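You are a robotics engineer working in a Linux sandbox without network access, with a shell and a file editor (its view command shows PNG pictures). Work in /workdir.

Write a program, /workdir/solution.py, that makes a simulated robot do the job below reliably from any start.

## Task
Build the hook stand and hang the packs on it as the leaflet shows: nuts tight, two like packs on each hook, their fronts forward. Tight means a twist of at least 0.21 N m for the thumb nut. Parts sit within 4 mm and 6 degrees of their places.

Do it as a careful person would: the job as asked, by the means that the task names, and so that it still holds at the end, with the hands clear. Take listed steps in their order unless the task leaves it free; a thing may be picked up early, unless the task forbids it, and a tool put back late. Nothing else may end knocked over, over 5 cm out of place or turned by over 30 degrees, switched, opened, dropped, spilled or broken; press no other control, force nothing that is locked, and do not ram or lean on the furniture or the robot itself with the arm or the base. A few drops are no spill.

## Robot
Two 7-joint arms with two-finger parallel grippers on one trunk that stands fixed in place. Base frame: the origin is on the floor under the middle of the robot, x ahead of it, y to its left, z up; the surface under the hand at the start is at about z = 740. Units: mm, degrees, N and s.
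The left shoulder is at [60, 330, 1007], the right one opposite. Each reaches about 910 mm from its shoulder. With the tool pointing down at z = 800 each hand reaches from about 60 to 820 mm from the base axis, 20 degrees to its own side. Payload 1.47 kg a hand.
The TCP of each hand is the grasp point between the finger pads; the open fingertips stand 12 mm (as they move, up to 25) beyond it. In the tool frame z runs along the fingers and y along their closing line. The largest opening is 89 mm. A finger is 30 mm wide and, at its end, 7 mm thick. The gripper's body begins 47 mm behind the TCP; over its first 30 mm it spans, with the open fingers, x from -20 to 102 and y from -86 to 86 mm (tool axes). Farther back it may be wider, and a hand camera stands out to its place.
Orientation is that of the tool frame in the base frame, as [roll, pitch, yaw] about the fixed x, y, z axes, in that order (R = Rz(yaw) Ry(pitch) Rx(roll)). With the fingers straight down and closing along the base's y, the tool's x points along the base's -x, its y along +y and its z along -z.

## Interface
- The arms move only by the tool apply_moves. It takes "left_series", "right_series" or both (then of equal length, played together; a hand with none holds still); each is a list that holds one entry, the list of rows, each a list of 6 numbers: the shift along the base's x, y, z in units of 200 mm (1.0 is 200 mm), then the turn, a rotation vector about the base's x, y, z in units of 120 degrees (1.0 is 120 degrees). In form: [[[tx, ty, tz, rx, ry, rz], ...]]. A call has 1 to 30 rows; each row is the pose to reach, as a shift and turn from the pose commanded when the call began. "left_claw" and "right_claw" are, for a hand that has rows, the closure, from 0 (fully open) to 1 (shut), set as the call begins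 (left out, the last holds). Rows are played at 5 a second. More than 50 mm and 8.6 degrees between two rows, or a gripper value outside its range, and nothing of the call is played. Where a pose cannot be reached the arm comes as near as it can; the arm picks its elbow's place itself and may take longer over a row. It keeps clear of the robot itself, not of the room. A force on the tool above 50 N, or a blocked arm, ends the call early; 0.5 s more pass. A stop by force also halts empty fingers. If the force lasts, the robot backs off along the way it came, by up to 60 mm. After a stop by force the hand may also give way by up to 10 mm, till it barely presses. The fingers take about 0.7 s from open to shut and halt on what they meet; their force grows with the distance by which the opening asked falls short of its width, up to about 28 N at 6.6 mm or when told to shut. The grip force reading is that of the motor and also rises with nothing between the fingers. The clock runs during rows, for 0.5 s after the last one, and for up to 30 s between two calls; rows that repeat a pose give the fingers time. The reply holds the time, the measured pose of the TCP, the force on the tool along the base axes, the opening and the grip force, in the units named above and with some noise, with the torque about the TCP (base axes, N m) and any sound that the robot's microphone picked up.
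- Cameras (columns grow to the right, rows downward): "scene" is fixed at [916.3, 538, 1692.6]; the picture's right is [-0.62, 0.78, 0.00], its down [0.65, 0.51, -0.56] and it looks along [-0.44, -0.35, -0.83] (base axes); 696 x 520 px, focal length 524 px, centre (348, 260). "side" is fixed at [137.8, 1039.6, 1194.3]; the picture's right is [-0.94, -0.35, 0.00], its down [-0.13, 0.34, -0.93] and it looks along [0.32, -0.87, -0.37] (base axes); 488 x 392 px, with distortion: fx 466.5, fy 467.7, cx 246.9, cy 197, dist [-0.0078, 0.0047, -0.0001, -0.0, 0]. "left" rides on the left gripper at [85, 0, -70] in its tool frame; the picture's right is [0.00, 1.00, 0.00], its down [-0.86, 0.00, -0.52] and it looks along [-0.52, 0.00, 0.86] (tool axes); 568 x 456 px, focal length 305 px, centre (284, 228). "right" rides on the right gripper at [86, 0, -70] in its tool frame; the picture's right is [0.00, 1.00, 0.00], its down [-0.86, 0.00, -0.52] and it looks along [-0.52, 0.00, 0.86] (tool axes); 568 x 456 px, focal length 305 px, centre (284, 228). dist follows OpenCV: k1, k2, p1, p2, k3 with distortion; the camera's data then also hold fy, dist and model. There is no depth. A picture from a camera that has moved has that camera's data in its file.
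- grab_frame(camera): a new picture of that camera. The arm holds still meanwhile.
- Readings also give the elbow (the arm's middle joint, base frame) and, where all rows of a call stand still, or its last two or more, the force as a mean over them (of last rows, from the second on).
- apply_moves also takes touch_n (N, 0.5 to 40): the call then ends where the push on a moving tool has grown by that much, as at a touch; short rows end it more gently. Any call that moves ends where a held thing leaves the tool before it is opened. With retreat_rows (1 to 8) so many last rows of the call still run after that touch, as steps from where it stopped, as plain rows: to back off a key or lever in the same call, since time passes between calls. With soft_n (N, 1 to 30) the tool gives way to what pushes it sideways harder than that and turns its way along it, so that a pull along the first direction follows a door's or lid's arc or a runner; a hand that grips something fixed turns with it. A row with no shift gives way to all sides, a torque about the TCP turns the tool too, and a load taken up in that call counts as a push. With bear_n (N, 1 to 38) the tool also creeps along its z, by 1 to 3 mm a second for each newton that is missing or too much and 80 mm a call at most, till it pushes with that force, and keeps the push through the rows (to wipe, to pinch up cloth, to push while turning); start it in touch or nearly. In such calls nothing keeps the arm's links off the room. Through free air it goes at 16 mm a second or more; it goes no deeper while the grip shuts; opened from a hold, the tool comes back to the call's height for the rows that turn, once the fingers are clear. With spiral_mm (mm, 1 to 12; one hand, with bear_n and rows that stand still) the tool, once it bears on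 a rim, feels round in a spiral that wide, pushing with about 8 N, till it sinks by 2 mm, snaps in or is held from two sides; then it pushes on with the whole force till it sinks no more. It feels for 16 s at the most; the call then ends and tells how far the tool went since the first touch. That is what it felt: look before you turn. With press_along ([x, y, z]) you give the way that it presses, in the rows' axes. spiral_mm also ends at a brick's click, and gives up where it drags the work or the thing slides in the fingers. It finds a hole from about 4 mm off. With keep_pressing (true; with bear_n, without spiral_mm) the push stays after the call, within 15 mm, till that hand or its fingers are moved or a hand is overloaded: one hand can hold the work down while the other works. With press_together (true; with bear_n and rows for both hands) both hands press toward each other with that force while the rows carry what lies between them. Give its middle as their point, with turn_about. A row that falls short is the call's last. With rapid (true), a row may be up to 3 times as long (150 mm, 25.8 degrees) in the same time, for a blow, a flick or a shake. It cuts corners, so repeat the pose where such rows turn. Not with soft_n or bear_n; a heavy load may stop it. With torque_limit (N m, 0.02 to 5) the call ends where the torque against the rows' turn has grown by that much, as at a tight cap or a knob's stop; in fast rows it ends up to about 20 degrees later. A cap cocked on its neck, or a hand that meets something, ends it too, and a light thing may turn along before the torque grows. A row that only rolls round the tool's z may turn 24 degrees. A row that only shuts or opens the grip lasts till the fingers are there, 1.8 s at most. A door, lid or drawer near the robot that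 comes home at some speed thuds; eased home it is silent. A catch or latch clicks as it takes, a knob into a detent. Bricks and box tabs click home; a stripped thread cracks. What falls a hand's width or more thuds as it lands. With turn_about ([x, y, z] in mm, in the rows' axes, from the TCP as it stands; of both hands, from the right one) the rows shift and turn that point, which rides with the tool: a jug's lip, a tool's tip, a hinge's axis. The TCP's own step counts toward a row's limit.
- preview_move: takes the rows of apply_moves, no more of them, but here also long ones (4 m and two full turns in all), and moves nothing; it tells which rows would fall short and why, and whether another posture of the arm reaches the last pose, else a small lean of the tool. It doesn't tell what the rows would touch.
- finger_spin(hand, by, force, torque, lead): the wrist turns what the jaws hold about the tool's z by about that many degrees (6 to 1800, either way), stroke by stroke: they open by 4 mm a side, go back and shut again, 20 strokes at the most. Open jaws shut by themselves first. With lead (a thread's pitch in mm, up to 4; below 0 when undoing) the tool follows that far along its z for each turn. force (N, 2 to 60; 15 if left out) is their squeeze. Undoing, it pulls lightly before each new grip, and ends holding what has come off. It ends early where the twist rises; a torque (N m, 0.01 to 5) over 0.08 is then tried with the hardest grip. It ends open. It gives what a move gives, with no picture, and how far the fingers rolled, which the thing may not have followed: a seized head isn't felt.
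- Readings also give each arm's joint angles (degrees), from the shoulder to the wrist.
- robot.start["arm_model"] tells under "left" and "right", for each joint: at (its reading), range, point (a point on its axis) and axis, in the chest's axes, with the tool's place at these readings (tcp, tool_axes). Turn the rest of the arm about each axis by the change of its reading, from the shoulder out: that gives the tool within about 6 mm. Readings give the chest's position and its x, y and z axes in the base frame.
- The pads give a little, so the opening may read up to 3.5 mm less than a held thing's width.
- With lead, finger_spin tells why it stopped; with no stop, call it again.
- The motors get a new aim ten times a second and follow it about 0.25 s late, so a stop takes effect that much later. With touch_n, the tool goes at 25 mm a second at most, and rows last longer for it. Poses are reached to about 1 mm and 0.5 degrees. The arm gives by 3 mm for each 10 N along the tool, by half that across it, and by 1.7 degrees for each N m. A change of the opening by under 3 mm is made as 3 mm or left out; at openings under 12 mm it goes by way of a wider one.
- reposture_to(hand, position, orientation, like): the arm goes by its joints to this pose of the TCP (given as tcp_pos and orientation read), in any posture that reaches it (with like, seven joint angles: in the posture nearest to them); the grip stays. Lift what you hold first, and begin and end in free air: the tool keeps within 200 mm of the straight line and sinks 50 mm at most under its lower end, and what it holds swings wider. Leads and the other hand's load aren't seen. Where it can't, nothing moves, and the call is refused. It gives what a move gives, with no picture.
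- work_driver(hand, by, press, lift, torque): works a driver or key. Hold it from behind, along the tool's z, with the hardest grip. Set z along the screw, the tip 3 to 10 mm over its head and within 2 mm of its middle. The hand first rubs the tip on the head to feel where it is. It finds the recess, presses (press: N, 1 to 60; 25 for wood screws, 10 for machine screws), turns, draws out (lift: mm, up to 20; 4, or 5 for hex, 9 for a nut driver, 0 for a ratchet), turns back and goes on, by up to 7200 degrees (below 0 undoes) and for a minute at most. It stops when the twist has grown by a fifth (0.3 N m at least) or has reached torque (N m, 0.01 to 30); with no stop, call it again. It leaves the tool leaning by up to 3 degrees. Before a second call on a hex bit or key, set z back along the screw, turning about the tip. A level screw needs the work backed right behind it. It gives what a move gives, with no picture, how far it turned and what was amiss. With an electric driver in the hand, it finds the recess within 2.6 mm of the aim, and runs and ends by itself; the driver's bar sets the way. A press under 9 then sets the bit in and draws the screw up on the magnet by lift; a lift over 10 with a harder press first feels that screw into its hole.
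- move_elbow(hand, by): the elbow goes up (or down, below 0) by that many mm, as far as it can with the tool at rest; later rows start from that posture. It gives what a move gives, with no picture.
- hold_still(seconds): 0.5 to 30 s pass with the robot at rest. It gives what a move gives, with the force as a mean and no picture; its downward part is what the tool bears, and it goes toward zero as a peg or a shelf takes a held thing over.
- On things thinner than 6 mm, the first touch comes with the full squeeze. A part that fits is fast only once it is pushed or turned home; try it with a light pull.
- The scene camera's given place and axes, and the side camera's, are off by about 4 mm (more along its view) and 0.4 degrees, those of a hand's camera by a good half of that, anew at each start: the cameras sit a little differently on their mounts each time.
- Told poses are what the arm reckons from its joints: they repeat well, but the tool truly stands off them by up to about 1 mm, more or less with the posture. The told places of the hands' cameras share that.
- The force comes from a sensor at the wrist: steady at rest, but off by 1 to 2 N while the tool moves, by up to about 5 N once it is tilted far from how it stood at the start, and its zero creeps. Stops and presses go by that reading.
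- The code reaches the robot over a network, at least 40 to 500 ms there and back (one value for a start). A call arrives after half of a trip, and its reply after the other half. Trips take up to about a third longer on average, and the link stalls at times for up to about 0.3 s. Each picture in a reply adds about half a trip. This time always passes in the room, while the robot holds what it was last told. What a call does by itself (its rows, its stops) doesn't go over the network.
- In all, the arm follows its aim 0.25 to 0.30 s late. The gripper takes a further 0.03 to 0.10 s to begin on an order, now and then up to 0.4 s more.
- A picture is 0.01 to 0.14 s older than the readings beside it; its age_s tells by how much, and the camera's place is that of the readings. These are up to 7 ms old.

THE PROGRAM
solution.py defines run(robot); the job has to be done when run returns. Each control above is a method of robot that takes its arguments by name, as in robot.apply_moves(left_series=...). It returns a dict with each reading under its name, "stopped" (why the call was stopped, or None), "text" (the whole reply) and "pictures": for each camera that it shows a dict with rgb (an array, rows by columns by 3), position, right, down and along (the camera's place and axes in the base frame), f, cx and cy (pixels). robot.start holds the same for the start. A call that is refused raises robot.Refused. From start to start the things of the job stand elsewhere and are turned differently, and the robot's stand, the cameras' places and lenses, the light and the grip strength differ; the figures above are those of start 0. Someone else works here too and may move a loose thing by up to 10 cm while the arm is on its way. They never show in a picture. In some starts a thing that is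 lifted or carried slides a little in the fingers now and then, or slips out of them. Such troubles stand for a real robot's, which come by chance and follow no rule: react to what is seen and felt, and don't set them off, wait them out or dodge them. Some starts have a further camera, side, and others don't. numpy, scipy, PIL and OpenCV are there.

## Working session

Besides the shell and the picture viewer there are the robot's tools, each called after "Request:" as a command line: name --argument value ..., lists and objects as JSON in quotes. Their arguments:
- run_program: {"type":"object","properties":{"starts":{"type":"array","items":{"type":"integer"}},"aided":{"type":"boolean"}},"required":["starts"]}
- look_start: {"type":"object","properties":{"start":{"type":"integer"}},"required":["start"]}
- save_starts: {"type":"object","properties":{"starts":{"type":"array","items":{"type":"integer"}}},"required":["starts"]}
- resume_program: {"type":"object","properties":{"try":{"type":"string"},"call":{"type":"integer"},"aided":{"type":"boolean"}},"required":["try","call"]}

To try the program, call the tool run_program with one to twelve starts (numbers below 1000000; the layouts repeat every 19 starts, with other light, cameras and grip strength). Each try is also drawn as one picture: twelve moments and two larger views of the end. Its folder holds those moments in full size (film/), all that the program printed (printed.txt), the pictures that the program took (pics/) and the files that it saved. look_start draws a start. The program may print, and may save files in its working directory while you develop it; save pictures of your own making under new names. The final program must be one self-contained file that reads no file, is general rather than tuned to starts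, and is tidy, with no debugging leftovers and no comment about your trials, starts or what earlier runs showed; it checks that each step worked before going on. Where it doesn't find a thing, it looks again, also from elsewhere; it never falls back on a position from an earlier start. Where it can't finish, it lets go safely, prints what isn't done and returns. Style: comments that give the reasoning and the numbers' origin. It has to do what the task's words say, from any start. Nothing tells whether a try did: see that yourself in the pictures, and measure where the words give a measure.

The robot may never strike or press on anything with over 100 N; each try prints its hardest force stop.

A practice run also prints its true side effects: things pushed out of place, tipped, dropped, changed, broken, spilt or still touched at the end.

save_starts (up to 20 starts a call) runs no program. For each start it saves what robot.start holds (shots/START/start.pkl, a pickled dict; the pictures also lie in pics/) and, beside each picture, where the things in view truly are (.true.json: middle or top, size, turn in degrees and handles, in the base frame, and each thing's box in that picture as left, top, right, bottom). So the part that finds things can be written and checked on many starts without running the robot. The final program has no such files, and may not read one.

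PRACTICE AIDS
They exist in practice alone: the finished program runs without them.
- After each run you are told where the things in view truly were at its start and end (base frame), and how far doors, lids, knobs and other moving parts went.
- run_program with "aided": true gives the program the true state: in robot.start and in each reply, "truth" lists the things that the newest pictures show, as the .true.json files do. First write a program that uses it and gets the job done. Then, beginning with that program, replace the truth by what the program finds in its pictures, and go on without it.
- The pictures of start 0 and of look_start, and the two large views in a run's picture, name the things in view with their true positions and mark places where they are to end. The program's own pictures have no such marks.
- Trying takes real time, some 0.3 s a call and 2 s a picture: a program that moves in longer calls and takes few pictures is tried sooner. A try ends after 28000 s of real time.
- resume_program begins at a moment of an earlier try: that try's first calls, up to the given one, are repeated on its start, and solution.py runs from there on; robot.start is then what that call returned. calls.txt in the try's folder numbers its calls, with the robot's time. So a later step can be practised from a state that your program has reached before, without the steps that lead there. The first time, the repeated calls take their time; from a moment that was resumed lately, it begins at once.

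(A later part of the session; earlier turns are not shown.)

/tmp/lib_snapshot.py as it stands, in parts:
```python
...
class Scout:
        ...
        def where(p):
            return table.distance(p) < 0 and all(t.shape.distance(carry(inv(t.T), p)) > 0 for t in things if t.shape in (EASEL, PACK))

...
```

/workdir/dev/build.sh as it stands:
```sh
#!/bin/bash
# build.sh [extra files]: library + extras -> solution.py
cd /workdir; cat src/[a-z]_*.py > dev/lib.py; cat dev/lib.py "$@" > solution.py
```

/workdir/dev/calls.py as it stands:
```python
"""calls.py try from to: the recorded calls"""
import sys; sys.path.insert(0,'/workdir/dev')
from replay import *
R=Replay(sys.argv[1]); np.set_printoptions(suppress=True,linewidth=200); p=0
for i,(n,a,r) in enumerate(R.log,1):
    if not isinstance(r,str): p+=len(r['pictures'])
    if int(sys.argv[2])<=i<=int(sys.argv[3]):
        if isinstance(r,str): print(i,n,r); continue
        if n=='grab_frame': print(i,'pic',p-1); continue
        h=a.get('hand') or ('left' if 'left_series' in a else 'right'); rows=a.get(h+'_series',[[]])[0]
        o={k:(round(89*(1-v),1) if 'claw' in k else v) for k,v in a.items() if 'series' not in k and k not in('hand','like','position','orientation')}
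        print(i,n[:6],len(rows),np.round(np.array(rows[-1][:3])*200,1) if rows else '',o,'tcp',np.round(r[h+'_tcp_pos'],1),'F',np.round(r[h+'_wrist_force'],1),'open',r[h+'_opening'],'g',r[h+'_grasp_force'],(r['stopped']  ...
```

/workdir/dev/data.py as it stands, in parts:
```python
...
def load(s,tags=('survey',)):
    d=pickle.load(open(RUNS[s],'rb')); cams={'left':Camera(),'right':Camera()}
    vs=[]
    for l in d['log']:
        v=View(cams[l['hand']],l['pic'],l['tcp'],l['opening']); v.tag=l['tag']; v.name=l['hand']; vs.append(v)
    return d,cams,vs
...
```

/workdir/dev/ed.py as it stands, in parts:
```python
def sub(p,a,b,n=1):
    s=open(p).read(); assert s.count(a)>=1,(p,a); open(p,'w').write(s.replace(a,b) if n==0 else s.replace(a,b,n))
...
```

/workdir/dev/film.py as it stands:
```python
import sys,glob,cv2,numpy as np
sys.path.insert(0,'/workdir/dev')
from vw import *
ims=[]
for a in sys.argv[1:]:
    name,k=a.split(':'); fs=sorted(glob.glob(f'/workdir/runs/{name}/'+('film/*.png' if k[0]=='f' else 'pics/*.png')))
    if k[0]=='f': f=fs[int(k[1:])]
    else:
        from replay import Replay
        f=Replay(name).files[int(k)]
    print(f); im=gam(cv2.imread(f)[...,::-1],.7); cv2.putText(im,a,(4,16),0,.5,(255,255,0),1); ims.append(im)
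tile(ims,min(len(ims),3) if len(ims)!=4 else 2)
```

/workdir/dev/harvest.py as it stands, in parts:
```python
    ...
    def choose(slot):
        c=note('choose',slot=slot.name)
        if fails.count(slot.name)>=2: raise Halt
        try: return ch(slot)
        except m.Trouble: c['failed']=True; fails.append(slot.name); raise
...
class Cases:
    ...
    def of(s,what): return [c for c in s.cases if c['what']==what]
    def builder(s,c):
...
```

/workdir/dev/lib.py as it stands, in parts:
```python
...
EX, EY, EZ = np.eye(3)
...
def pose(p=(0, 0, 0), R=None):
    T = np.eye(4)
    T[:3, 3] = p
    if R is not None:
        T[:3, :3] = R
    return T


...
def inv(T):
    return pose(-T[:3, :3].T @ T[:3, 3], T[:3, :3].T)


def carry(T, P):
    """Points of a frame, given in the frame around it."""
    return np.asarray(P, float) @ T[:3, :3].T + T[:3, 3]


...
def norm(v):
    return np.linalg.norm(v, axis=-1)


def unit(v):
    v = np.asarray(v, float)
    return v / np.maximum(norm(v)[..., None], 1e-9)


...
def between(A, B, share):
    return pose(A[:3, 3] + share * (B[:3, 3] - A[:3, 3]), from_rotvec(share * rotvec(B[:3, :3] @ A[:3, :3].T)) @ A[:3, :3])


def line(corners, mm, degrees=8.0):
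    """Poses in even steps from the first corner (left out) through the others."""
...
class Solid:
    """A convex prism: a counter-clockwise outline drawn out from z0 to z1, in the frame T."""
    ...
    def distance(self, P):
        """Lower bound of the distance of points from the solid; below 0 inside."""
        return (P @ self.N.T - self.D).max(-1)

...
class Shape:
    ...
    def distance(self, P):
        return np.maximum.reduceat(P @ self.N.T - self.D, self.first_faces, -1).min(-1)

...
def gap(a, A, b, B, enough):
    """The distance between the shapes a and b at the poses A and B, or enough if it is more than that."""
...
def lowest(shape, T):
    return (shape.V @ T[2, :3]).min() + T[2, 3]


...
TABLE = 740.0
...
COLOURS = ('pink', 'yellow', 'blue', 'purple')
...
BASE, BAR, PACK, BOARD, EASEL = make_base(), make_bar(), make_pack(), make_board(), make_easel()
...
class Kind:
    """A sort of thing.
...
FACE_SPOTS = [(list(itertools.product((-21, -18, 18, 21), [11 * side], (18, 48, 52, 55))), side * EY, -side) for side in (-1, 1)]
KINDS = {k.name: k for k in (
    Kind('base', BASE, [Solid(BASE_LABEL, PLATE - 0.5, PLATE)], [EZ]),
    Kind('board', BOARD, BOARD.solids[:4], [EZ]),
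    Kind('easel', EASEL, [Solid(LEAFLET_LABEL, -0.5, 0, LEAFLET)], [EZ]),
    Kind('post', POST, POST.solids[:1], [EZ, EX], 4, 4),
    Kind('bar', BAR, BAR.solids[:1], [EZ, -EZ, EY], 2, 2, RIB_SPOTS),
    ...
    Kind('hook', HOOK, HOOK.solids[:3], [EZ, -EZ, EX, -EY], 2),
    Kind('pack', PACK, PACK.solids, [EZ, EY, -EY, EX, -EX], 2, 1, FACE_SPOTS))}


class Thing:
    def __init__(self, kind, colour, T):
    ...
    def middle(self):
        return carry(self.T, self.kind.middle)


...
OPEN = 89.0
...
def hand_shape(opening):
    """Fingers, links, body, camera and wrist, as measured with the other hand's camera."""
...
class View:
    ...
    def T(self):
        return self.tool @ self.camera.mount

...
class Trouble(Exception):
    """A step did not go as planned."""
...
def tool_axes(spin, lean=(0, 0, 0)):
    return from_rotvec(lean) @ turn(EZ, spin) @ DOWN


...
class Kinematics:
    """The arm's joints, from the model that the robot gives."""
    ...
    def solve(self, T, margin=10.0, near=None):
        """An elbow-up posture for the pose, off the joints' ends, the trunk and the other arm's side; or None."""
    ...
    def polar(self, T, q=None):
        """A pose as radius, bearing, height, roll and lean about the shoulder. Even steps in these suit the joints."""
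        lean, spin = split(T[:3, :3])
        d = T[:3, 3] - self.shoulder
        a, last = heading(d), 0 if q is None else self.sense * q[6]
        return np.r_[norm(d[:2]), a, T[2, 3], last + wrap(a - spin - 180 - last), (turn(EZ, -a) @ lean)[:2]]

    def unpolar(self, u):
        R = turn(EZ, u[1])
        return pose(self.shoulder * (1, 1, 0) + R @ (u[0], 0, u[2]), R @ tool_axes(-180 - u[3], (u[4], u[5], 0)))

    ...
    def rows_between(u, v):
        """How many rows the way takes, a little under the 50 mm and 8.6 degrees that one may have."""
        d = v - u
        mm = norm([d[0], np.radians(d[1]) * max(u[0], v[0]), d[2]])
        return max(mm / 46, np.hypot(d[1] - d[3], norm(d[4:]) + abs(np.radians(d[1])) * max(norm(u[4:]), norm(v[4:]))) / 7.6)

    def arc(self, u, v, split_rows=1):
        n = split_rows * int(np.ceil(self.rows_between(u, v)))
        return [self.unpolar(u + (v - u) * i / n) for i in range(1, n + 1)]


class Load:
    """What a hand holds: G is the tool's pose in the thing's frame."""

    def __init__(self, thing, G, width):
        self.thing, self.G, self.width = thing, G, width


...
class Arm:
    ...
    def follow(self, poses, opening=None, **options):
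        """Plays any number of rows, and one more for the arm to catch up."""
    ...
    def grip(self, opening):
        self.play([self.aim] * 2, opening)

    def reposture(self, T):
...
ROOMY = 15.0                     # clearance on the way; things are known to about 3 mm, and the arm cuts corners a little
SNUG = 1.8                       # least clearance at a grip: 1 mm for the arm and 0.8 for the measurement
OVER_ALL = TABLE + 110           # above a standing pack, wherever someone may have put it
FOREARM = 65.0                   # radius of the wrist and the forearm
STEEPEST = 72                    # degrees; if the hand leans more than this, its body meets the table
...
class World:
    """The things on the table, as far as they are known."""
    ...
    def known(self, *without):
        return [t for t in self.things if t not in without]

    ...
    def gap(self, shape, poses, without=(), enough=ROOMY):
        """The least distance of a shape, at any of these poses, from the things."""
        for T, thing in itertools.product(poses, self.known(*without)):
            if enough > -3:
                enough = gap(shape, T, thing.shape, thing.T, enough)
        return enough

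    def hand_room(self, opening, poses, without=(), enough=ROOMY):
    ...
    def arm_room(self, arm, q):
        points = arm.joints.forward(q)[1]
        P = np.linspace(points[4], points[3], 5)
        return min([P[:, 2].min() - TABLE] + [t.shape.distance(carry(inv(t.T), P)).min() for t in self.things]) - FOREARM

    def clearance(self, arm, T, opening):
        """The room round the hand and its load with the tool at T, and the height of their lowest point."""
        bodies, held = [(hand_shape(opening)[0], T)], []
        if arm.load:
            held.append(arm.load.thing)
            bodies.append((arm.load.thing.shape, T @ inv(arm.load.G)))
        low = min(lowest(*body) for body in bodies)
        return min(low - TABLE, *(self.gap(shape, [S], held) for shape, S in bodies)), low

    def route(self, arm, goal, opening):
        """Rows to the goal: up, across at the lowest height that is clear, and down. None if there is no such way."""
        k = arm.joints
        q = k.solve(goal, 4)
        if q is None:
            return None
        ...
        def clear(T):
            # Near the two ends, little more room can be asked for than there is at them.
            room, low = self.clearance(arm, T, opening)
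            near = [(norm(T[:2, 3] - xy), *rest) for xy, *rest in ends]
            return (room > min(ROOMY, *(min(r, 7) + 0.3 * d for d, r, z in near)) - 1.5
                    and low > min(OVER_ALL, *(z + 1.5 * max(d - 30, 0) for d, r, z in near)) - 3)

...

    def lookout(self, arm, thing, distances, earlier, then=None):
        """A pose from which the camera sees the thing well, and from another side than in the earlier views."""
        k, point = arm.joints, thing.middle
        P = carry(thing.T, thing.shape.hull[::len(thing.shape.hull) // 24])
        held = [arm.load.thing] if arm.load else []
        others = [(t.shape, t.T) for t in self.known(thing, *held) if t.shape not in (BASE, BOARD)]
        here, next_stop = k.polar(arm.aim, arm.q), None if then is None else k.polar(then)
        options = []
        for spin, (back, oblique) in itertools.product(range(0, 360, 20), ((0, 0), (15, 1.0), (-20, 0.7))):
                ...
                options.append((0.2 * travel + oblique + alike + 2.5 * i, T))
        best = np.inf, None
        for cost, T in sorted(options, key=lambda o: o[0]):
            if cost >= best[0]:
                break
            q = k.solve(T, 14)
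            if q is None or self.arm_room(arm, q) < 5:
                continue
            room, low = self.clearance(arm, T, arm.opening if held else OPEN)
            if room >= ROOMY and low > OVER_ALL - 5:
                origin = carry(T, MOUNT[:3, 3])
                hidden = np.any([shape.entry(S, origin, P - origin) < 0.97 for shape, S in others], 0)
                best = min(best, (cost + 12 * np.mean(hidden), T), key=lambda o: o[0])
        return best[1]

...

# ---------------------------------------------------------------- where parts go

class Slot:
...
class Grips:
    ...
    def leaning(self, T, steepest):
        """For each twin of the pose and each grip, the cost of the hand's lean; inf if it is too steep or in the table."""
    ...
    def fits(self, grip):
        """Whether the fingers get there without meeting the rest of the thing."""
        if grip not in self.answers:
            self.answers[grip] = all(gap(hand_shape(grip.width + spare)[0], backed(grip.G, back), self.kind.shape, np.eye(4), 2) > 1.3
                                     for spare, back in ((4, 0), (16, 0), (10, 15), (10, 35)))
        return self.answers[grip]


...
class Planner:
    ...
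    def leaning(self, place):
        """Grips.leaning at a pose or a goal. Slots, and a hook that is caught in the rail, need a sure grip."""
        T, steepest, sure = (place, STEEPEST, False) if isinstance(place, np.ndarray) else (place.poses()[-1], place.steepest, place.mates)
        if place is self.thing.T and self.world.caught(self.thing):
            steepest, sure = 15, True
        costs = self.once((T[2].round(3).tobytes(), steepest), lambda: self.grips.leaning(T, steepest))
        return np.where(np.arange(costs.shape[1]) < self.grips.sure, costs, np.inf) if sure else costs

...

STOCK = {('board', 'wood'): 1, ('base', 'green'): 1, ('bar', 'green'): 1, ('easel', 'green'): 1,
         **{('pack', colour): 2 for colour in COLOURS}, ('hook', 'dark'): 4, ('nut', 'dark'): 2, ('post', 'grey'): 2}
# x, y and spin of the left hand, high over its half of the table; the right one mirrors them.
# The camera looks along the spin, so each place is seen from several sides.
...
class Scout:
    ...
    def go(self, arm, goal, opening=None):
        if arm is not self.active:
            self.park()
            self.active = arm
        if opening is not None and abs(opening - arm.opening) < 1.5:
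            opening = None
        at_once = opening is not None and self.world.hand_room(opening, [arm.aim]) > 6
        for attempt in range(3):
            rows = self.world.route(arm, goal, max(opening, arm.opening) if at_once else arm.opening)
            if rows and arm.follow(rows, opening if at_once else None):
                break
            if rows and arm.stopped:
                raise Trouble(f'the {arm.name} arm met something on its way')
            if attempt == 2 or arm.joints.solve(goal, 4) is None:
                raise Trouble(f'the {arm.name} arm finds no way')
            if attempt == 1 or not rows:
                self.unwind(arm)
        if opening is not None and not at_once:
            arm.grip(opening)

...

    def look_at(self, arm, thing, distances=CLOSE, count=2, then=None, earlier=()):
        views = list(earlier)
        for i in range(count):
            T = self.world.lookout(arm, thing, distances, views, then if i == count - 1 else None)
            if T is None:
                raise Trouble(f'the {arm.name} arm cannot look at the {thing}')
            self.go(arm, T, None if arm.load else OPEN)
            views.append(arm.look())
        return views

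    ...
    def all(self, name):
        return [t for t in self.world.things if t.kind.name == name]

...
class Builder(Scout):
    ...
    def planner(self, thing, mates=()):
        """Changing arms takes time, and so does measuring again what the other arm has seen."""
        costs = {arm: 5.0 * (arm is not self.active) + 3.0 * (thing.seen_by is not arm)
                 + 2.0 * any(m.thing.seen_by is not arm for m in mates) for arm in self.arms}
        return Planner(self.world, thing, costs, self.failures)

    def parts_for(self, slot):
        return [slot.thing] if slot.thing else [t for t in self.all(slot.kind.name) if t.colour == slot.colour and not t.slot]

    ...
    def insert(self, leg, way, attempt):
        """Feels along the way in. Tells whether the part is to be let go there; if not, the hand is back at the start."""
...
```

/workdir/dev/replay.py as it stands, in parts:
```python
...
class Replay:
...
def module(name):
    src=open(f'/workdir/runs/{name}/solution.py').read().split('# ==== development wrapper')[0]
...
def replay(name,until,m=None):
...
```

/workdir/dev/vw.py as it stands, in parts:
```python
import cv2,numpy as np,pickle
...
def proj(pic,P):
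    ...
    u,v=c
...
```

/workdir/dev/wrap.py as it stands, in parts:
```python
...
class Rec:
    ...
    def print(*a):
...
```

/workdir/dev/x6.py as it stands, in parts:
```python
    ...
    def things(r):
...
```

```bash
cd /workdir; cat /tmp/h1.txt /tmp/h2.txt; cat > /tmp/t5.py <<'E'
import sys; sys.path.insert(0,'/workdir/dev')
from replay import *
# keeps the arguments of each failed route
out=[]
for name,until in [('016_start4',305),('016_start1',313),('016_start13',440)]:
    m=module(name); m.print=lambda *a:None; m.PATIENCE=5; route=m.World.route
    def rec(self,arm,goal,opening):
        r=route(self,arm,goal,opening)
        out.append(dict(name=name,ok=r is not None,call=arm.robot.i,start=arm.robot.start,arm=arm.name,aim=arm.aim.copy(),q=arm.q.copy(),goal=goal,opening=opening,table=self.table.V[:4,:2] if self.table else None,
            world=[(t.kind.name,t.colour,t.T.copy(),t.slot and t.slot.name) for t in self.things],load=arm.load and (self.things.index(arm.load.thing),arm.load.G,arm.load.width)))
        return r
    m.World.route=rec
    replay(name,until,m); pickle.dump(out,open('/workdir/dev/routes.pkl','wb'))
E
nohup python3 /tmp/t5.py > /tmp/t5.txt 2>&1 &
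python3 dev/calls.py 016_start1 266 272;  python3 dev/calls.py 016_start1 298 313; python3 dev/calls.py 016_start13 153 159;python3 dev/calls.py 016_start13 395 401; python3 dev/calls.py 016_start13 432 438
```

```text
016_start11 125 337 362
016_start2 235 581 596
016_start16 206 532 549
016_start10 201 508 510
016_start4 110 328 371
016_start15 125 368 382
016_start17 207 501 514
266 apply_ 2 [0. 0. 0.] {'left_claw': 11.8} tcp [668.2 132.5 782.7] F [ 0.4 -1.4  0. ] open 20.0 g 21.3  
267 apply_ 7 [ 0.  0. 42.] {'touch_n': 8} tcp [668.2 132.6 824.3] F [ 0.2 -1.2 -0.2] open 20.0 g 22.2  
268 apply_ 17 [ 1.6 10.2 78.6] {'touch_n': 10} tcp [669.9 142.9 903.1] F [ 0.2 -1.2 -0.1] open 20.0 g 21.8  
269 apply_ 5 [-58.6   8.3  97. ] {} tcp [ 610.7  150.8 1000. ] F [ 0.5 -1.1  0.1] open 20.0 g 22.7  
270 apply_ 7 [-57.   18.6 140. ] {} tcp [ 554.7  170.1 1139.4] F [ 0.3 -1.2  0. ] open 20.0 g 21.9  
271 repost 0  {} tcp [ 459.1  200.3 1140.1] F [ 0.5 -1.   0. ] open 20.0 g 21.9  
272 apply_ 21 [ -72.1 -159.9 -254.6] {} tcp [387.   39.8 885.3] F [ 0.8 -0.7 -0.1] open 20.0 g 21.0  
298 pic 95
299 apply_ 17 [  6.8 -11.8  77.6] {'touch_n': 10} tcp [408.3 -73.7 941.2] F [ 0.8 -0.3  0.3] open 88.8 g 0.0  
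300 apply_ 5 [-46.3  57.1  58.4] {} tcp [361.3 -16.6 999.5] F [ 0.4 -0.5  0.6] open 88.8 g 0.0  
301 apply_ 7 [-39.3  45.3 140.1] {} tcp [ 322.4   29.  1140.3] F [ 0.5 -0.2  0.5] open 88.8 g 0.1  
302 repost 0  {} tcp [ 335.8   14.1 1139.8] F [ 0.6 -0.7  0.4] open 88.8 g 0.1  
303 apply_ 3 [-39.5  45.2   0. ] {} tcp [ 296.8   58.7 1139.4] F [ 0.6 -0.7  0.6] open 88.8 g 0.1  
304 apply_ 2 [-6.7  7.7  0.6] {} tcp [ 289.1   66.1 1140.2] F [ 0.7 -0.8  0.5] open 88.8 g 0.1  
305 repost 0  {} tcp [ 336.3   14.4 1140.4] F [ 0.7 -0.6  0.5] open 88.8 g 0.1  
306 apply_ 4 [-39.5  45.1  -0.4] {} tcp [ 296.8   59.5 1139.4] F [ 0.4 -0.9  0.3] open 88.8 g 0.0  
307 apply_ 2 [-6.3  7.2  0.6] {} tcp [ 290.8   66.2 1139.8] F [ 0.6 -0.7  0.6] open 88.8 g 0.0  
308 repost 0  {} tcp [ 336.8   13.6 1139.6] F [ 0.4 -0.6  0.4] open 88.8 g 0.1  
309 apply_ 4 [-39.5  45.2   0. ] {} tcp [ 296.9   59.6 1139.7] F [ 0.5 -0.6  0.3] open 88.8 g 0.1  
310 apply_ 2 [-6.5  7.   0.3] {} tcp [ 290.6   65.9 1139.8] F [ 0.6 -0.8  0.5] open 88.8 g 0.1  
311 repost 0  {} tcp [ 336.8   13.6 1140.1] F [ 0.6 -0.6  0.4] open 88.8 g 0.0  
312 apply_ 16 [-36.8 546.4 -60.1] {} tcp [ 299.6  560.4 1079.6] F [ 0.4 -1.   0.3] open 88.8 g 0.1  
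313 apply_ 17 [  23.4  556.1 -194.7] {} tcp [323.4  -3.2 884.8] F [-0.2 -0.4  0.2] open 88.8 g 0.0  
153 apply_ 12 [-10.4  12.4   0. ] {} tcp [635.1  86.2 996.2] F [0.3 0.  0.2] open 88.7 g 0.1  
154 pic 53
155 apply_ 17 [-0.   0.1 80. ] {'touch_n': 10} tcp [ 634.1   86.2 1076.1] F [0.2 0.3 0.1] open 88.7 g 0.1  
156 apply_ 3 [-55.2  23.4   0. ] {} tcp [ 579.1  109.9 1076.1] F [0.2 0.1 0.3] open 88.7 g 0.1  
157 apply_ 4 [-55.1  23.3  64. ] {} tcp [ 524.6  133.1 1140. ] F [0.2 0.  0.2] open 88.7 g 0.1  
158 repost 0  {} tcp [ 445.7  166.1 1139.9] F [0.1 0.2 0.2] open 88.7 g 0.0  
159 apply_ 22 [  61.4  -23.7 -226.4] {'left_claw': 43.0} tcp [508.4 142.4 913.7] F [ 0.1  0.5 -0.1] open 43.2 g 0.1  
395 apply_ 2 [0. 0. 0.] {'left_claw': 13.8} tcp [705.1  91.6 787.1] F [0.  0.  0.4] open 21.8 g 21.2  
396 apply_ 7 [ 0.  0. 42.] {'touch_n': 8} tcp [704.9  91.7 829.2] F [ 0.  -0.2 -0.1] open 21.8 g 21.6  
397 apply_ 17 [-3.4 28.1 68.3] {'touch_n': 10} tcp [701.9 119.7 897.3] F [-0.3 -0.1 -0.1] open 21.8 g 21.0  
398 apply_ 6 [-78.9   2.3 102.5] {} tcp [ 622.8  122.4 1000.1] F [-0.1 -0.3 -0.1] open 21.8 g 21.6  
399 apply_ 7 [-56.3  20.7 140. ] {} tcp [ 566.5  142.6 1139.3] F [-0.2 -0.2  0.2] open 21.8 g 20.9  
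400 repost 0  {} tcp [ 453.3  184.6 1140.1] F [ 0.   0.1 -0.2] open 21.8 g 21.3  
401 apply_ 22 [ -28.4 -126.4 -236.8] {} tcp [425.1  57.4 903.8] F [ 0.2 -0.1 -0.2] open 21.8 g 21.4  
432 apply_ 7 [-220.     0.    -0.1] {} tcp [ 369.5  130.5 1050. ] F [-0.1  0.  -0.2] open 88.4 g 0.1  
433 pic 139
434 apply_ 22 [-69.9 429.9  30. ] {} tcp [ 299.8  560.  1080.4] F [ 0.1 -0.1 -0.1] open 88.4 g 0.1  
435 apply_ 2 [ 12.8 -12.3   0. ] {} tcp [ 313.1 -572.  1079.7] F [-0.2  0.3 -0.9] open 88.7 g 0.1  
436 apply_ 4 [-0.  -0.  60.1] {} tcp [ 313.5 -572.2 1139.7] F [-0.1  0.  -1.2] open 88.7 g 0.0  
437 repost 0  {} tcp [ 363.5 -620.7 1140.2] F [-0.2 -0.1 -1.1] open 88.7 g 0.0  
438 apply_ 17 [-63.5 420.7 -90.2] {} tcp [ 299.8 -200.1 1049.8] F [ 0.   0.1 -1.3] open 88.7 g 0.1  
```

```bash
cd /workdir; sleep 200; cat /tmp/t5.txt /tmp/h1.txt /tmp/h2.txt | tail -8; python3 - <<'E'
import sys; sys.path.insert(0,'/workdir/dev')
from replay import *
R=Replay('016_start1')
for i in range(297,314):
    n,a,r=R.log[i-1]
    if 'left_joint angles' in r: print(i,n,r['left_joint angles'],r['left_orientation'],np.round(a.get('like',[])))
print(R.start['arm_model']['left']['range'])
E
grep -n "c29[0-9]\|c3[01][0-9]" runs/016_start1/log.txt | cut -c1-200
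```

```text
016_start2 235 581 596
016_start16 206 532 549
016_start10 201 508 510
016_start1 209 549 551
016_start4 110 328 371
016_start15 125 368 382
016_start17 207 501 514
016_start18 201 497 510
297 apply_moves [40.7, 31.7, 12.3, 89.5, -9.2, 79.4, -4.4] [180.0, 19.9, -60.0] []
299 apply_moves [41.5, 31.3, 12.8, 77.3, -8.8, 92.0, -5.1] [180.0, 19.9, -60.0] []
300 apply_moves [38.8, 13.9, 13.7, 92.8, -5.8, 93.4, -6.7] [180.0, 19.8, -59.9] []
301 apply_moves [37.8, 4.5, 14.2, 81.4, -4.1, 113.9, -8.9] [180.0, 19.8, -60.0] []
302 reposture_to [46.2, -9.7, 2.3, 98.9, 0.5, 90.9, -11.6] [179.8, 0.1, -60.1] [ 49. -10.   0.  99.   0.  91. -11.]
303 apply_moves [45.8, -21.0, 2.2, 109.4, 1.0, 91.7, -12.1] [179.8, 0.0, -60.1] []
304 apply_moves [45.8, -22.9, 2.3, 110.8, 1.1, 92.2, -12.1] [179.8, 0.0, -60.1] []
305 reposture_to [45.4, -9.6, 2.9, 98.7, 0.6, 91.0, -11.8] [179.8, 0.2, -60.1] [ 49. -10.   0.  99.   0.  91. -11.]
306 apply_moves [45.1, -21.1, 2.8, 109.5, 1.2, 91.7, -12.4] [179.8, 0.0, -60.0] []
307 apply_moves [47.3, -22.8, 1.1, 110.8, 0.6, 92.0, -11.8] [179.8, 0.0, -60.1] []
308 reposture_to [46.8, -9.4, 1.7, 98.6, 0.4, 91.0, -11.6] [179.8, 0.2, -60.1] [ 49. -10.   0.  99.   0.  91. -11.]
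309 apply_moves [46.5, -21.1, 1.7, 109.4, 0.8, 91.7, -12.0] [179.8, 0.0, -60.1] []
310 apply_moves [46.5, -22.8, 1.7, 110.8, 0.8, 92.0, -12.0] [179.8, 0.0, -60.1] []
311 reposture_to [46.1, -9.4, 2.3, 98.6, 0.5, 91.1, -11.7] [179.8, 0.2, -60.1] [ 49. -10.   0.  99.   0.  91. -11.]
312 apply_moves [19.2, -44.2, -41.9, 123.4, -27.5, 91.9, -94.6] [-179.7, -0.2, -80.0] []
313 apply_moves [19.2, -44.2, -41.8, 123.4, -27.5, 91.9, -94.6] [-179.7, -0.2, -80.0] []
[[-175.0, 175.0], [-116.0, 118.0], [-175.0, 175.0], [-3.0, 181.0], [-175.0, 175.0], [-95.0, 178.0], [-175.0, 175.0]]
31:[1060s c291 p94]    stop: apply_moves stopped in row 13 (left hand): the force on the tool changed by as much as was asked; the 
32:[1071s c298 p96] left hook [344.   9. 750.] -> spot cost 19.4 tilts 30 60 G [-25.   0.  35.] cpu 173
33:[1092s c305 p96] Setback: the left arm finds no way.
34:[1092s c305 p96] left hook [344.   9. 750.] -> spot cost 27.0 tilts 30 60 G [-25.   0.  35.] cpu 175
35:[1105s c311 p96] Setback: the left arm finds no way.
36:[1122s c316 p98] right hook [343.   9. 750.] -> spot cost 23.9 tilts 30 60 G [-25.   0.  35.] cpu 180
```

```bash
cd /workdir; sleep 330; cat /tmp/t5.txt; pgrep -fa "t5.py|harvest"; cat > /tmp/t6.py <<'E'
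import sys,pickle,time; sys.path.insert(0,'/workdir/dev')
from lib import *
np.set_printoptions(suppress=True,linewidth=200,precision=0)
def setup(c):
    class S: start=c['start']
    arm=Arm(S,c['arm']); arm.aim=arm.T=c['aim']; arm.q=c['q']
    W=World([Thing(KINDS[n],col,T) for n,col,T,s in c['world']],None if c['table'] is None else Solid(c['table'],-1e4,1e4))
    for t,w in zip(W.things,c['world']): t.slot=w[3]
    if c['load']: arm.load=Load(W.things[c['load'][0]],*c['load'][1:])
    return W,arm
if __name__=='__main__':
  for c in pickle.load(open('/workdir/dev/routes.pkl','rb')):
    if not c['ok']:
        W,arm=setup(c); k=arm.joints; q=k.solve(c['goal'],4)
        print(c['name'],c['call'],c['arm'],bool(c['load']),k.polar(arm.aim,arm.q),k.polar(c['goal'],q),c['q'],q,np.array([W.clearance(arm,T,c['opening']) for T in (arm.aim,c['goal'])]).ravel())
E
python3 /tmp/t6.py
```

```text
016_start4 285 left True [725. -22. 787.  77. -51. -12.] [502. -42. 809. -12.  11. -51.] [-15.  89.  70.  47. -20.  66. -89.] [ 59.  29.  -6. 151.  22. -51.   3.] [  6. 748.  15. 770.]
016_start4 300 left False [572. -49. 870.  51.  16.  13.] [ 333.   44. 1080.  124.    0.    0.] [-104.  -40.  150.   82.    4.   76.  -52.] [ -44.  -28.    0.  125.    0.   83. -124.] [  15.  853.   15. 1068.]
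016_start1 267 left True [639. -18. 824. -99. -15.  -2.] [442. -48. 813.  72.  14.   5.] [16. 41. -4. 84. 22. 56. 83.] [ 54.  13.  -0. 128. -19.  47. -52.] [  6. 782.  15. 770.]
016_start1 298 left False [519. -49. 864.  11.   4.  20.] [472. -43. 823. -43. -20.  22.] [41. 32. 12. 90. -9. 79. -4.] [ 35.  30.   0. 101.  17.  75.  27.] [ 15. 848.  10. 805.]
016_start1 302 left False [ 419.  -49. 1140.   11.   -0.    0.] [472. -43. 823. -43. -20.  22.] [ 46. -10.   2.  99.   0.  91. -12.] [ 35.  30.   0. 101.  17.  75.  27.] [  15. 1128.   10.  805.]
016_start1 305 left False [ 420.  -49. 1140.   11.   -0.    0.] [472. -43. 823. -43. -20.  22.] [ 45. -10.   3.  99.   1.  91. -12.] [ 35.  30.   0. 101.  17.  75.  27.] [  15. 1128.   10.  805.]
016_start1 305 left False [ 420.  -49. 1140.   11.   -0.    0.] [472. -43. 823. -43. -20.  22.] [ 45. -10.   3.  99.   1.  91. -12.] [ 35.  30.   0. 101.  17.  75.  27.] [  15. 1128.   10.  805.]
016_start1 308 left False [ 420.  -49. 1140.   11.   -0.    0.] [472. -43. 823. -43. -20.  22.] [ 47.  -9.   2.  99.   0.  91. -12.] [ 35.  30.   0. 101.  17.  75.  27.] [  15. 1127.   10.  805.]
016_start1 311 left False [ 420.  -49. 1140.   11.   -0.    0.] [472. -43. 823. -43. -20.  22.] [ 46.  -9.   2.  99.   0.  91. -12.] [ 35.  30.   0. 101.  17.  75.  27.] [  15. 1128.   10.  805.]
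016_start13 154 left False [624. -23. 996. 157.  -0.  -0.] [ 518.  -23.  800. -117.   52.   30.] [   2.   35.   33.   69.  -18.   81. -147.] [ 40.  58.  -1.  68. -37. 102. 143.] [ 15. 984.   6. 779.]
016_start13 396 left True [ 688.  -20.  829. -117.  -40.  -20.] [468. -43. 817.  77.  44.  10.] [15. 46. -8. 82. 63. 57. 68.] [ 60.  29.  -1. 109. -40.  73. -37.] [  4. 782.  15. 770.]
016_start13 434 right False [ 332.  -44. 1080. -124.    0.    0.] [ 273.   28. 1050. -167.    0.    0.] [ -81.  -33.   27.  125.   14.   86. -139.] [  28.  -41.   -0.  138.   -0.   83. -167.] [  15. 1068.   15. 1038.]
```

```bash
cd /workdir; cp -r src /tmp/src016; cat dev/ed.py; cat > /tmp/e1.py <<'E'
import sys; sys.path.insert(0,'/workdir/dev')
from ed import *
sub(G,'''STOCK = {('board', 'wood'): 1, ('base', 'green'): 1, ('bar', 'green'): 1, ('easel', 'green'): 1,
         **{('pack', colour): 2 for colour in COLOURS}, ('hook', 'dark'): 4, ('nut', 'dark'): 2, ('post', 'grey'): 2}
''','')
sub(B,'''    Kind('pack', PACK, PACK.solids, [EZ, EY, -EY, EX, -EX], 2, 1, FACE_SPOTS))}
''','''    Kind('pack', PACK, PACK.solids, [EZ, EY, -EY, EX, -EX], 2, 1, FACE_SPOTS))}
STOCK = {('board', 'wood'): 1, ('base', 'green'): 1, ('bar', 'green'): 1, ('easel', 'green'): 1,
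         **{('pack', colour): 2 for colour in COLOURS}, ('hook', 'dark'): 4, ('nut', 'dark'): 2, ('post', 'grey'): 2}
''')
sub(F,'''OVER_ALL = TABLE + 110           # above a standing pack, wherever someone may have put it
''','''SWAY = 2.5                       # a hanging pack may be brushed aside by this much
OVER_ALL = TABLE + 110           # above a standing pack, wherever someone may have put it
OVER_FLAT = TABLE + 45           # above whatever lies flat
''')
sub(F,'''            if enough > -3:
                enough = gap(shape, T, thing.shape, thing.T, enough)
''','''            if enough > -3:
                sway = SWAY if thing.slot and thing.shape is PACK else 0
                enough = gap(shape, T, thing.shape, thing.T, enough - sway) + sway
''')
between(F,'    def clearance(self, arm, T, opening):','    def lookout(','''    def clearance(self, arm, T, opening):
        """The room round the hand and its load with the tool at T, and how far they are over the height to travel at."""
        bodies, held = [(hand_shape(opening)[0], T)], []
        if arm.load:
            held.append(arm.load.thing)
            bodies.append((arm.load.thing.shape, T @ inv(arm.load.G)))
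        V, floor = np.vstack([carry(S, shape.V) for shape, S in bodies]), OVER_ALL
        if held and len(self.things) == sum(STOCK.values()):
            # A load stays low wherever no tall thing can have been put: one may be moved by 100 mm, and is 60 wide.
            tall = [t.middle[:2] for t in self.known(*held) if t.kind.loose and not t.slot and carry(t.T, t.shape.V)[:, 2].max() > OVER_FLAT - 10]
            floor = np.where((norm(V[:, None, :2] - np.reshape(tall, (-1, 2))) < 140).any(1), OVER_ALL, OVER_FLAT)
        return min(V[:, 2].min() - TABLE, *(self.gap(shape, [S], held) for shape, S in bodies)), (V[:, 2] - floor).min()

''')
sub(F,'''            room, low = self.clearance(arm, T, arm.opening if held else OPEN)
            if room >= ROOMY and low > OVER_ALL - 5:''','''            room, height = self.clearance(arm, T, arm.opening if held else OPEN)
            if room >= ROOMY and height > -5:''')
sub(F,'''# ---------------------------------------------------------------- where parts go
''','''class Router:
    """Finds a way from where an arm is to a goal. A way is a list of polar poses (see Kinematics.polar)."""

    def __init__(self, world, arm, goal, opening):
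        self.world, self.arm, self.joints, self.goal, self.opening = world, arm, arm.joints, goal, opening
        self.a, self.b = arm.joints.polar(arm.aim, arm.q), arm.joints.polar(goal, arm.joints.solve(goal, -1))
        self.ends = [(T[:2, 3], *world.clearance(arm, T, opening)) for T in (arm.aim, goal)]

    def free(self, u):
        T = self.joints.unpolar(u)
        room, height = self.world.clearance(self.arm, T, self.opening)
        # Near the two ends, little more room can be asked for than there is at them.
        near = [(norm(T[:2, 3] - xy), *rest) for xy, *rest in self.ends]
        if (room < min(ROOMY, *(min(r, 7) + 0.3 * d for d, r, h in near)) - 1.5
                or height < min(0, *(h + 1.5 * max(d - 30, 0) for d, r, h in near)) - 3):
            return False
        q = self.joints.solve(T, -1)
        return q is not None and self.world.arm_room(self.arm, q) > -5

    def stations(self, way, per_row=2):
        """Even steps along a way, less its first pose."""
        return [w for u, v in zip(way, way[1:]) for w in np.linspace(u, v, per_row * int(np.ceil(self.joints.rows_between(u, v))) + 1)[1:]]

    def passable(self, way):
        stations = self.stations(way)
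        return all(self.free(u) for first in (2, 0, 1, 3) for u in stations[first::4])

    def low_way(self, aside):
        """The lowest way over a track that bends aside by so much. It climbs as late, and sinks as early, as it can."""
        a, b = (self.joints.unpolar(u)[:3, 3] for u in (self.a, self.b))
        via = np.r_[self.joints.polar(pose((a + b) / 2 + aside * unit(np.cross(EZ, b - a))))[:2], (self.a + self.b)[2:] / 2]
        track = [self.a, via, self.b] if aside else [self.a, self.b]
        way = np.array([self.a] + self.stations([u * (1, 1, 0, 1, 1, 1) for u in track])[:-1] + [self.b])
        i, j = 0, len(way) - 1
        while j - i > 1:
            z = min(way[i, 2], way[j, 2])
            i, j, n = (i + 1, j, i + 1) if way[i, 2] == z else (i, j - 1, j - 1)
            way[n, 2] = z
            while not self.free(way[n]):
                way[n, 2] += 15
                if way[n, 2] > 1150:
                    return None
        way[:, 2] = ndimage.maximum_filter1d(way[:, 2], 3)
        return [self.a, *way, self.b]

    def risk(self, way):
        """What slips out bounces about as far as it has fallen, and must not get over the table's edge."""
        load = self.arm.load
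        poses = [self.joints.unpolar(u) @ inv(load.G) for u in self.stations(way, 1)]
        falls = np.array([lowest(load.thing.shape, T) - TABLE + 15 for T in poses])
        return (np.exp(np.minimum(self.world.table.distance(np.array(poses)[:, :3, 3]) / falls, 1)) + falls / 600).sum()

    def grow(self, tree, target):
        """Extends the nearest of these ways toward the target, as far as it is free."""
        way = min(tree, key=lambda way: self.joints.rows_between(way[-1], target))
        tree.append(way + list(itertools.takewhile(self.free, self.stations([way[-1], target])))[-1:])
        return tree[-1]

    def explore(self):
        """Ways grown from both ends toward random poses till they meet, with the needless corners left out."""
        random, trees = np.random.default_rng(0), [[[self.a]], [[self.b]]]
        for i in range(300):
            target = self.a + (self.b - self.a) * random.random(3)[[0, 0, 0, 1, 2, 2]] + random.normal(0, (110, 14, 0, 25, 10, 10))
            target[2:4] = random.uniform(min(self.a[2], self.b[2]), 1150), np.clip(target[3], -160, 160)
            if i % 5 > 2:
                target = trees[i % 2][random.integers(len(trees[i % 2]))][-1] + random.normal((-20, 0, 40, 0, 0, 0), (40, 4, 25, 10, 8, 8))
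            one = self.grow(trees[i % 2], target)
            other = self.grow(trees[1 - i % 2], one[-1])
            if np.allclose(one[-1], other[-1]):
                way, short = (one + other[-2::-1])[::-1 if i % 2 else 1], [self.a]
                while len(way) > 1:
                    way = way[next((n for n in range(len(way) - 1, 1, -1) if self.passable([way[0], way[n]])), 1):]
                    short.append(way[0])
                yield short
                trees = [[[self.a]], [[self.b]]]

    def ways(self):
        if self.arm.load:
            yield from sorted(filter(None, map(self.low_way, (0, -80, 80, -170, 170))), key=self.risk)
        for z in np.arange(min(self.a[2], self.b[2]), 1160, 30):
            yield [self.a, *(np.r_[u[:2], max(u[2], z), u[3:]] for u in (self.a, self.b)), self.b]
        yield from self.explore()

    def follows(self, way):
        """Whether the arm gets along the way from the posture that it is in."""
        q = self.arm.q
        return all((q := self.joints.solve(self.joints.unpolar(u), -1, q)) is not None for u in self.stations(way, 1))

    def rows(self, any_posture=False):
        """The poses to play, or None."""
        ways = itertools.islice(filter(self.passable, self.ways()), 3)
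        for way in (way for way in ways if any_posture or self.follows(way)):
            poses = [self.arm.aim] + [self.joints.unpolar(u) for u in self.stations(way, 1)[:-1]] + [self.goal]
            steps = np.diff(np.array(poses)[:, :3, 3], axis=0)
            # A repeated row at each corner keeps the lagging arm from cutting it.
            corners = [False] + [norm(unit(s) - unit(t)) * norm(s) > 15 for s, t in zip(steps, steps[1:])] + [False]
            return line([T for T, corner in zip(poses, corners) for _ in range(1 + corner)], 49, 8.4)
        return None


# ---------------------------------------------------------------- where parts go
''')
between(E,'\n    def arc(self, u, v, split_rows=1):','\n\nclass Load:','')
between(G,'        for attempt in range(3):\n            rows = self.world.route','    def look_at(','''        if arm.joints.solve(goal, 4) is None:
            raise Trouble(f'the {arm.name} arm does not reach there')
        for attempt in range(3):
            rows = Router(self.world, arm, goal, max(opening, arm.opening) if at_once else arm.opening).rows()
            if rows and arm.follow(rows, opening if at_once else None):
                break
            if rows and arm.stopped:
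                raise Trouble(f'the {arm.name} arm met something on its way')
            if attempt == 2 or (attempt == 1 and not rows):
                raise Trouble(f'the {arm.name} arm finds no way')
            if attempt == 1 or not rows:
                self.unwind(arm)
        if opening is not None and not at_once:
            arm.grip(opening)

    def unwind(self, arm):
        """Rises into free air and takes the usual posture again."""
        u = arm.joints.polar(arm.aim, arm.q)
        usual = arm.joints.unpolar(np.r_[450, u[1], 1120, np.clip(u[3], -130, 130), 0, 0])
        rows = Router(self.world, arm, usual, arm.opening).rows(any_posture=True)
        if rows:
            arm.follow(line([arm.aim, *rows], 25, 4.3))
        if self.world.clearance(arm, arm.aim, arm.opening)[1] > 150:
            arm.reposture(usual)

''')
E
python3 /tmp/e1.py; bash dev/build.sh dev/wrap.py; cat > dev/t_route.py <<'E'
"""recorded routes, planned again"""
import os; os.environ['OMP_NUM_THREADS']=os.environ['OPENBLAS_NUM_THREADS']='1'
import sys,pickle,time; sys.path.insert(0,'/workdir/dev')
from lib import *
np.set_printoptions(suppress=True,linewidth=200,precision=0)
def setup(c):
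    class S: start=c['start']
    arm=Arm(S,c['arm']); arm.aim=arm.T=c['aim']; arm.q=c['q']
    W=World([Thing(KINDS[n],col,T) for n,col,T,s in c['world']],None if c['table'] is None else Solid(c['table'],-1e4,1e4))
    for t,w in zip(W.things,c['world']): t.slot=w[3]
    if c['load']: arm.load=Load(W.things[c['load'][0]],*c['load'][1:])
    return W,arm
if __name__=='__main__':
  ex=Router.explore; used=[]
  def explore(s): used.append(1); return ex(s)
  Router.explore=explore; tot=0
  for c in pickle.load(open('/workdir/dev/routes.pkl','rb')):
    W,arm=setup(c); t0=time.time(); used.clear(); rows=Router(W,arm,c['goal'],c['opening']).rows(); dt=time.time()-t0; tot+=dt
    if used or not rows or c['load'] or not c['ok']:
        h='' if not(rows and c['load']) else ' '.join(f'{lowest(arm.load.thing.shape,T@inv(arm.load.G))-TABLE:.0f}' for T in rows[::3])
        print(c['name'][4:],c['call'],arm.load and str(arm.load.thing),'' if c['ok'] else 'FAILED BEFORE','RRT'*len(used),rows and len(rows),f'{dt:.1f}s',h,flush=True)
  print(tot)
E
python3 dev/t_route.py
```

```text
def sub(p,a,b,n=1):
    s=open(p).read(); assert s.count(a)>=1,(p,a); open(p,'w').write(s.replace(a,b) if n==0 else s.replace(a,b,n))
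def between(p,a,b,new):
    s=open(p).read(); i=s.index(a); j=s.index(b,i) if b else len(s); open(p,'w').write(s[:i]+new+s[j:])
A,B,C,D,E,F,G,H=['/workdir/src/'+n+'.py' for n in 'a_geom b_parts c_fit d_find e_arm f_plan g_scout h_build'.split()]
start4 74 post   20 0.6s 65 110 110 110 110 113 83
start4 95 post   28 0.8s 50 50 50 50 50 50 50 110 110 53
start4 115 bar   14 0.5s 54 115 115 191 191
start4 135 nut   55 1.4s 41 56 56 56 56 56 56 56 56 56 56 56 56 56 101 116 176 192 179
start4 159 nut   27 0.9s 57 57 57 57 57 60 45 45 45
start4 184 nut   42 1.1s 42 57 57 87 102 102 102 162 177 177 177 177 177 177
start4 209 hook   25 0.7s 57 57 57 57 57 154 192 187 172
start4 229 hook   41 0.9s 41 56 56 55 55 55 55 70 85 175 190 185 185 186
start4 249 hook   26 0.6s 87 192 195 180 105 105 105 90 52
start4 264 hook   26 0.5s 42 57 132 177 177 177 192 186 186
start4 285 hook FAILED BEFORE RRT 30 2.2s 30 97 167 238 235 232 227 218 165 83
start4 289 hook   36 0.9s 350 221 91 48 47 47 47 48 34 20 23 27
start4 300 None FAILED BEFORE  None 0.3s 
start1 73 post   20 0.4s 65 110 110 110 110 113 83
start1 93 post   29 0.6s 65 64 64 64 64 87 109 109 113 83
start1 113 bar   20 0.7s 57 117 117 117 117 192 192
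start1 133 nut   54 1.5s 50 110 110 110 110 110 110 110 110 110 110 110 110 110 110 140 185 180
start1 157 nut   22 0.7s 80 110 110 120 105 45 45 30
start1 181 nut   48 1.4s 42 57 57 57 79 102 102 102 177 177 177 177 177 177 177 192
start1 206 hook   57 1.8s 41 41 56 56 56 56 56 56 56 56 56 56 139 176 176 191 187 187 172
start1 227 hook   31 1.0s 57 57 57 57 57 72 94 192 192 187 172
start1 247 hook   22 0.8s 50 50 80 155 170 185 187 172
start1 267 hook FAILED BEFORE RRT 36 4.0s 53 86 119 153 188 224 259 220 163 106 59 30
start1 271 hook   65 1.8s 353 225 98 55 55 55 55 55 55 55 55 55 55 55 56 56 57 42 43 44 29 30
start1 288 hook   11 0.5s 41 45 30 30
start1 298 None FAILED BEFORE RRT 14 0.6s 
start1 302 None FAILED BEFORE RRT 11 0.8s 
start1 305 None FAILED BEFORE RRT 11 0.8s 
start1 305 None FAILED BEFORE RRT 11 0.8s 
start1 308 None FAILED BEFORE RRT 11 0.8s 
start1 311 None FAILED BEFORE RRT 11 0.8s 
start13 73 post   14 0.3s 64 109 109 113 83
start13 94 post   35 0.8s 65 110 110 110 110 110 110 110 110 110 113 83
start13 115 bar   17 0.3s 79 116 116 116 192 192
start13 139 nut   49 1.1s 42 42 57 57 57 57 57 57 57 102 117 117 162 177 177 192 180
start13 154 None FAILED BEFORE RRT 41 2.3s 
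start13 164 nut   37 1.3s 42 40 39 38 39 39 52 53 38 24 26 28 30
start13 188 nut   43 1.1s 41 57 57 102 117 117 117 154 177 177 177 177 177 192 179
start13 205 nut   39 1.2s 47 45 43 42 41 56 57 58 60 70 57 43 29
start13 237 nut   23 0.7s 72 117 117 117 117 147 177 179
start13 265 hook   34 1.0s 50 110 110 110 110 110 110 170 200 186 186 171
start13 285 hook   17 0.5s 72 72 177 192 187 187
start13 305 hook   54 1.6s 50 49 109 108 108 108 107 108 123 123 123 183 183 183 183 183 186 172
start13 323 hook   55 1.4s 42 55 45 54 61 57 51 47 60 52 53 55 44 47 53 45 51 43 30
start13 349 hook   46 1.3s 42 102 102 102 117 117 117 177 177 177 177 192 187 187 187 172
start13 373 pink pack   36 0.6s 57 117 117 117 117 192 200 200 170 170 170 135
start13 396 yellow pack FAILED BEFORE RRT 43 5.8s 50 74 133 167 207 249 293 295 255 213 172 134 98 64 30
start13 400 yellow pack   70 1.1s 326 213 138 108 48 48 48 48 48 48 48 49 50 51 52 39 26 27 15 17 20 23 26 30
start13 434 None FAILED BEFORE  None 0.2s 
74.47262668609619
```

```bash
cd /workdir; cat > /tmp/t3.py <<'E'
import sys; sys.path.insert(0,'/workdir/dev')
from harvest import *
import lib as L
from lib import *
from collections import Counter
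np.set_printoptions(suppress=True,linewidth=200,precision=1)
C=Cases('016_start15',L); c=[c for c in C.of('choose') if c.get('failed')][0]; B=C.builder(c)
slot=[s for s in B.slots if s.name==c['slot']][0]
t=B.parts_for(slot)[0]; p=B.planner(t,slot.mates); le=p.leaning(t.T); arm=B.arms[0]; n=Counter()
for i in np.flatnonzero(np.isfinite(le.min(0))):
    g=p.grips.all[i]; tool=t.T@g.G; q=arm.joints.solve(tool)
    why='reach' if q is None else 'room' if p.room(g.width+7,[tool])<SNUG else 'arm' if B.world.arm_room(arm,q)<0 else 'fits' if not p.grips.fits(g) else 'other'
    n[why]+=1
    if why in('arm','other','room'): print(why,tool[:3,2],round(p.room(g.width+7,[tool]),1),round(B.world.arm_room(arm,q)),q.round())
print(n)
for lean in range(0,70,10):
    d=unit((t.middle-arm.joints.shoulder)*(1,1,0)); 
    print(lean,[r for r in range(760,960,10) if arm.joints.solve(pose(arm.joints.shoulder*(1,1,0)+r*d+765*EZ,tool_axes(180,np.cross(d,EZ)*lean)),10) is not None][-1:])
C=Cases('016_start11',L); c=[c for c in C.of('choose') if c.get('failed')][0]; B=C.builder(c); slot=[s for s in B.slots if s.name==c['slot']][0]
print(B.choose(slot).cost)
E
python3 /tmp/t3.py | tail -40; python3 dev/film.py 016_start15:121 016_start15:f-1
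```

```text
room [ 0.6  0.4 -0.7] -48.2 19 [ 20.  76.  -2.  41. -50.  48.  88.]
room [ 0.7  0.5 -0.5] -53.4 13 [ 21.  78.  -3.  42. -71.  49. 105.]
room [ 0.7  0.5 -0.5] -53.8 11 [ 22.  77.  -3.  44. -72.  49. 106.]
room [ 0.7  0.5 -0.5] -54.3 7 [ 22.  76.  -3.  46. -73.  49. 107.]
room [ 0.7  0.5 -0.5] -54.1 5 [ 23.  74.  -3.  48. -73.  49. 108.]
room [ 0.6  0.4 -0.7] -48.3 19 [ 20.  75.  -2.  42. -50.  48.  88.]
Counter({'reach': 244, 'room': 6})
0 []
10 []
20 [790]
30 [820]
40 [850]
50 [860]
60 [860]
13.465962077523129
/workdir/runs/016_start15/pics/417_left.png
/workdir/runs/016_start15/film/11_1238s.png
```

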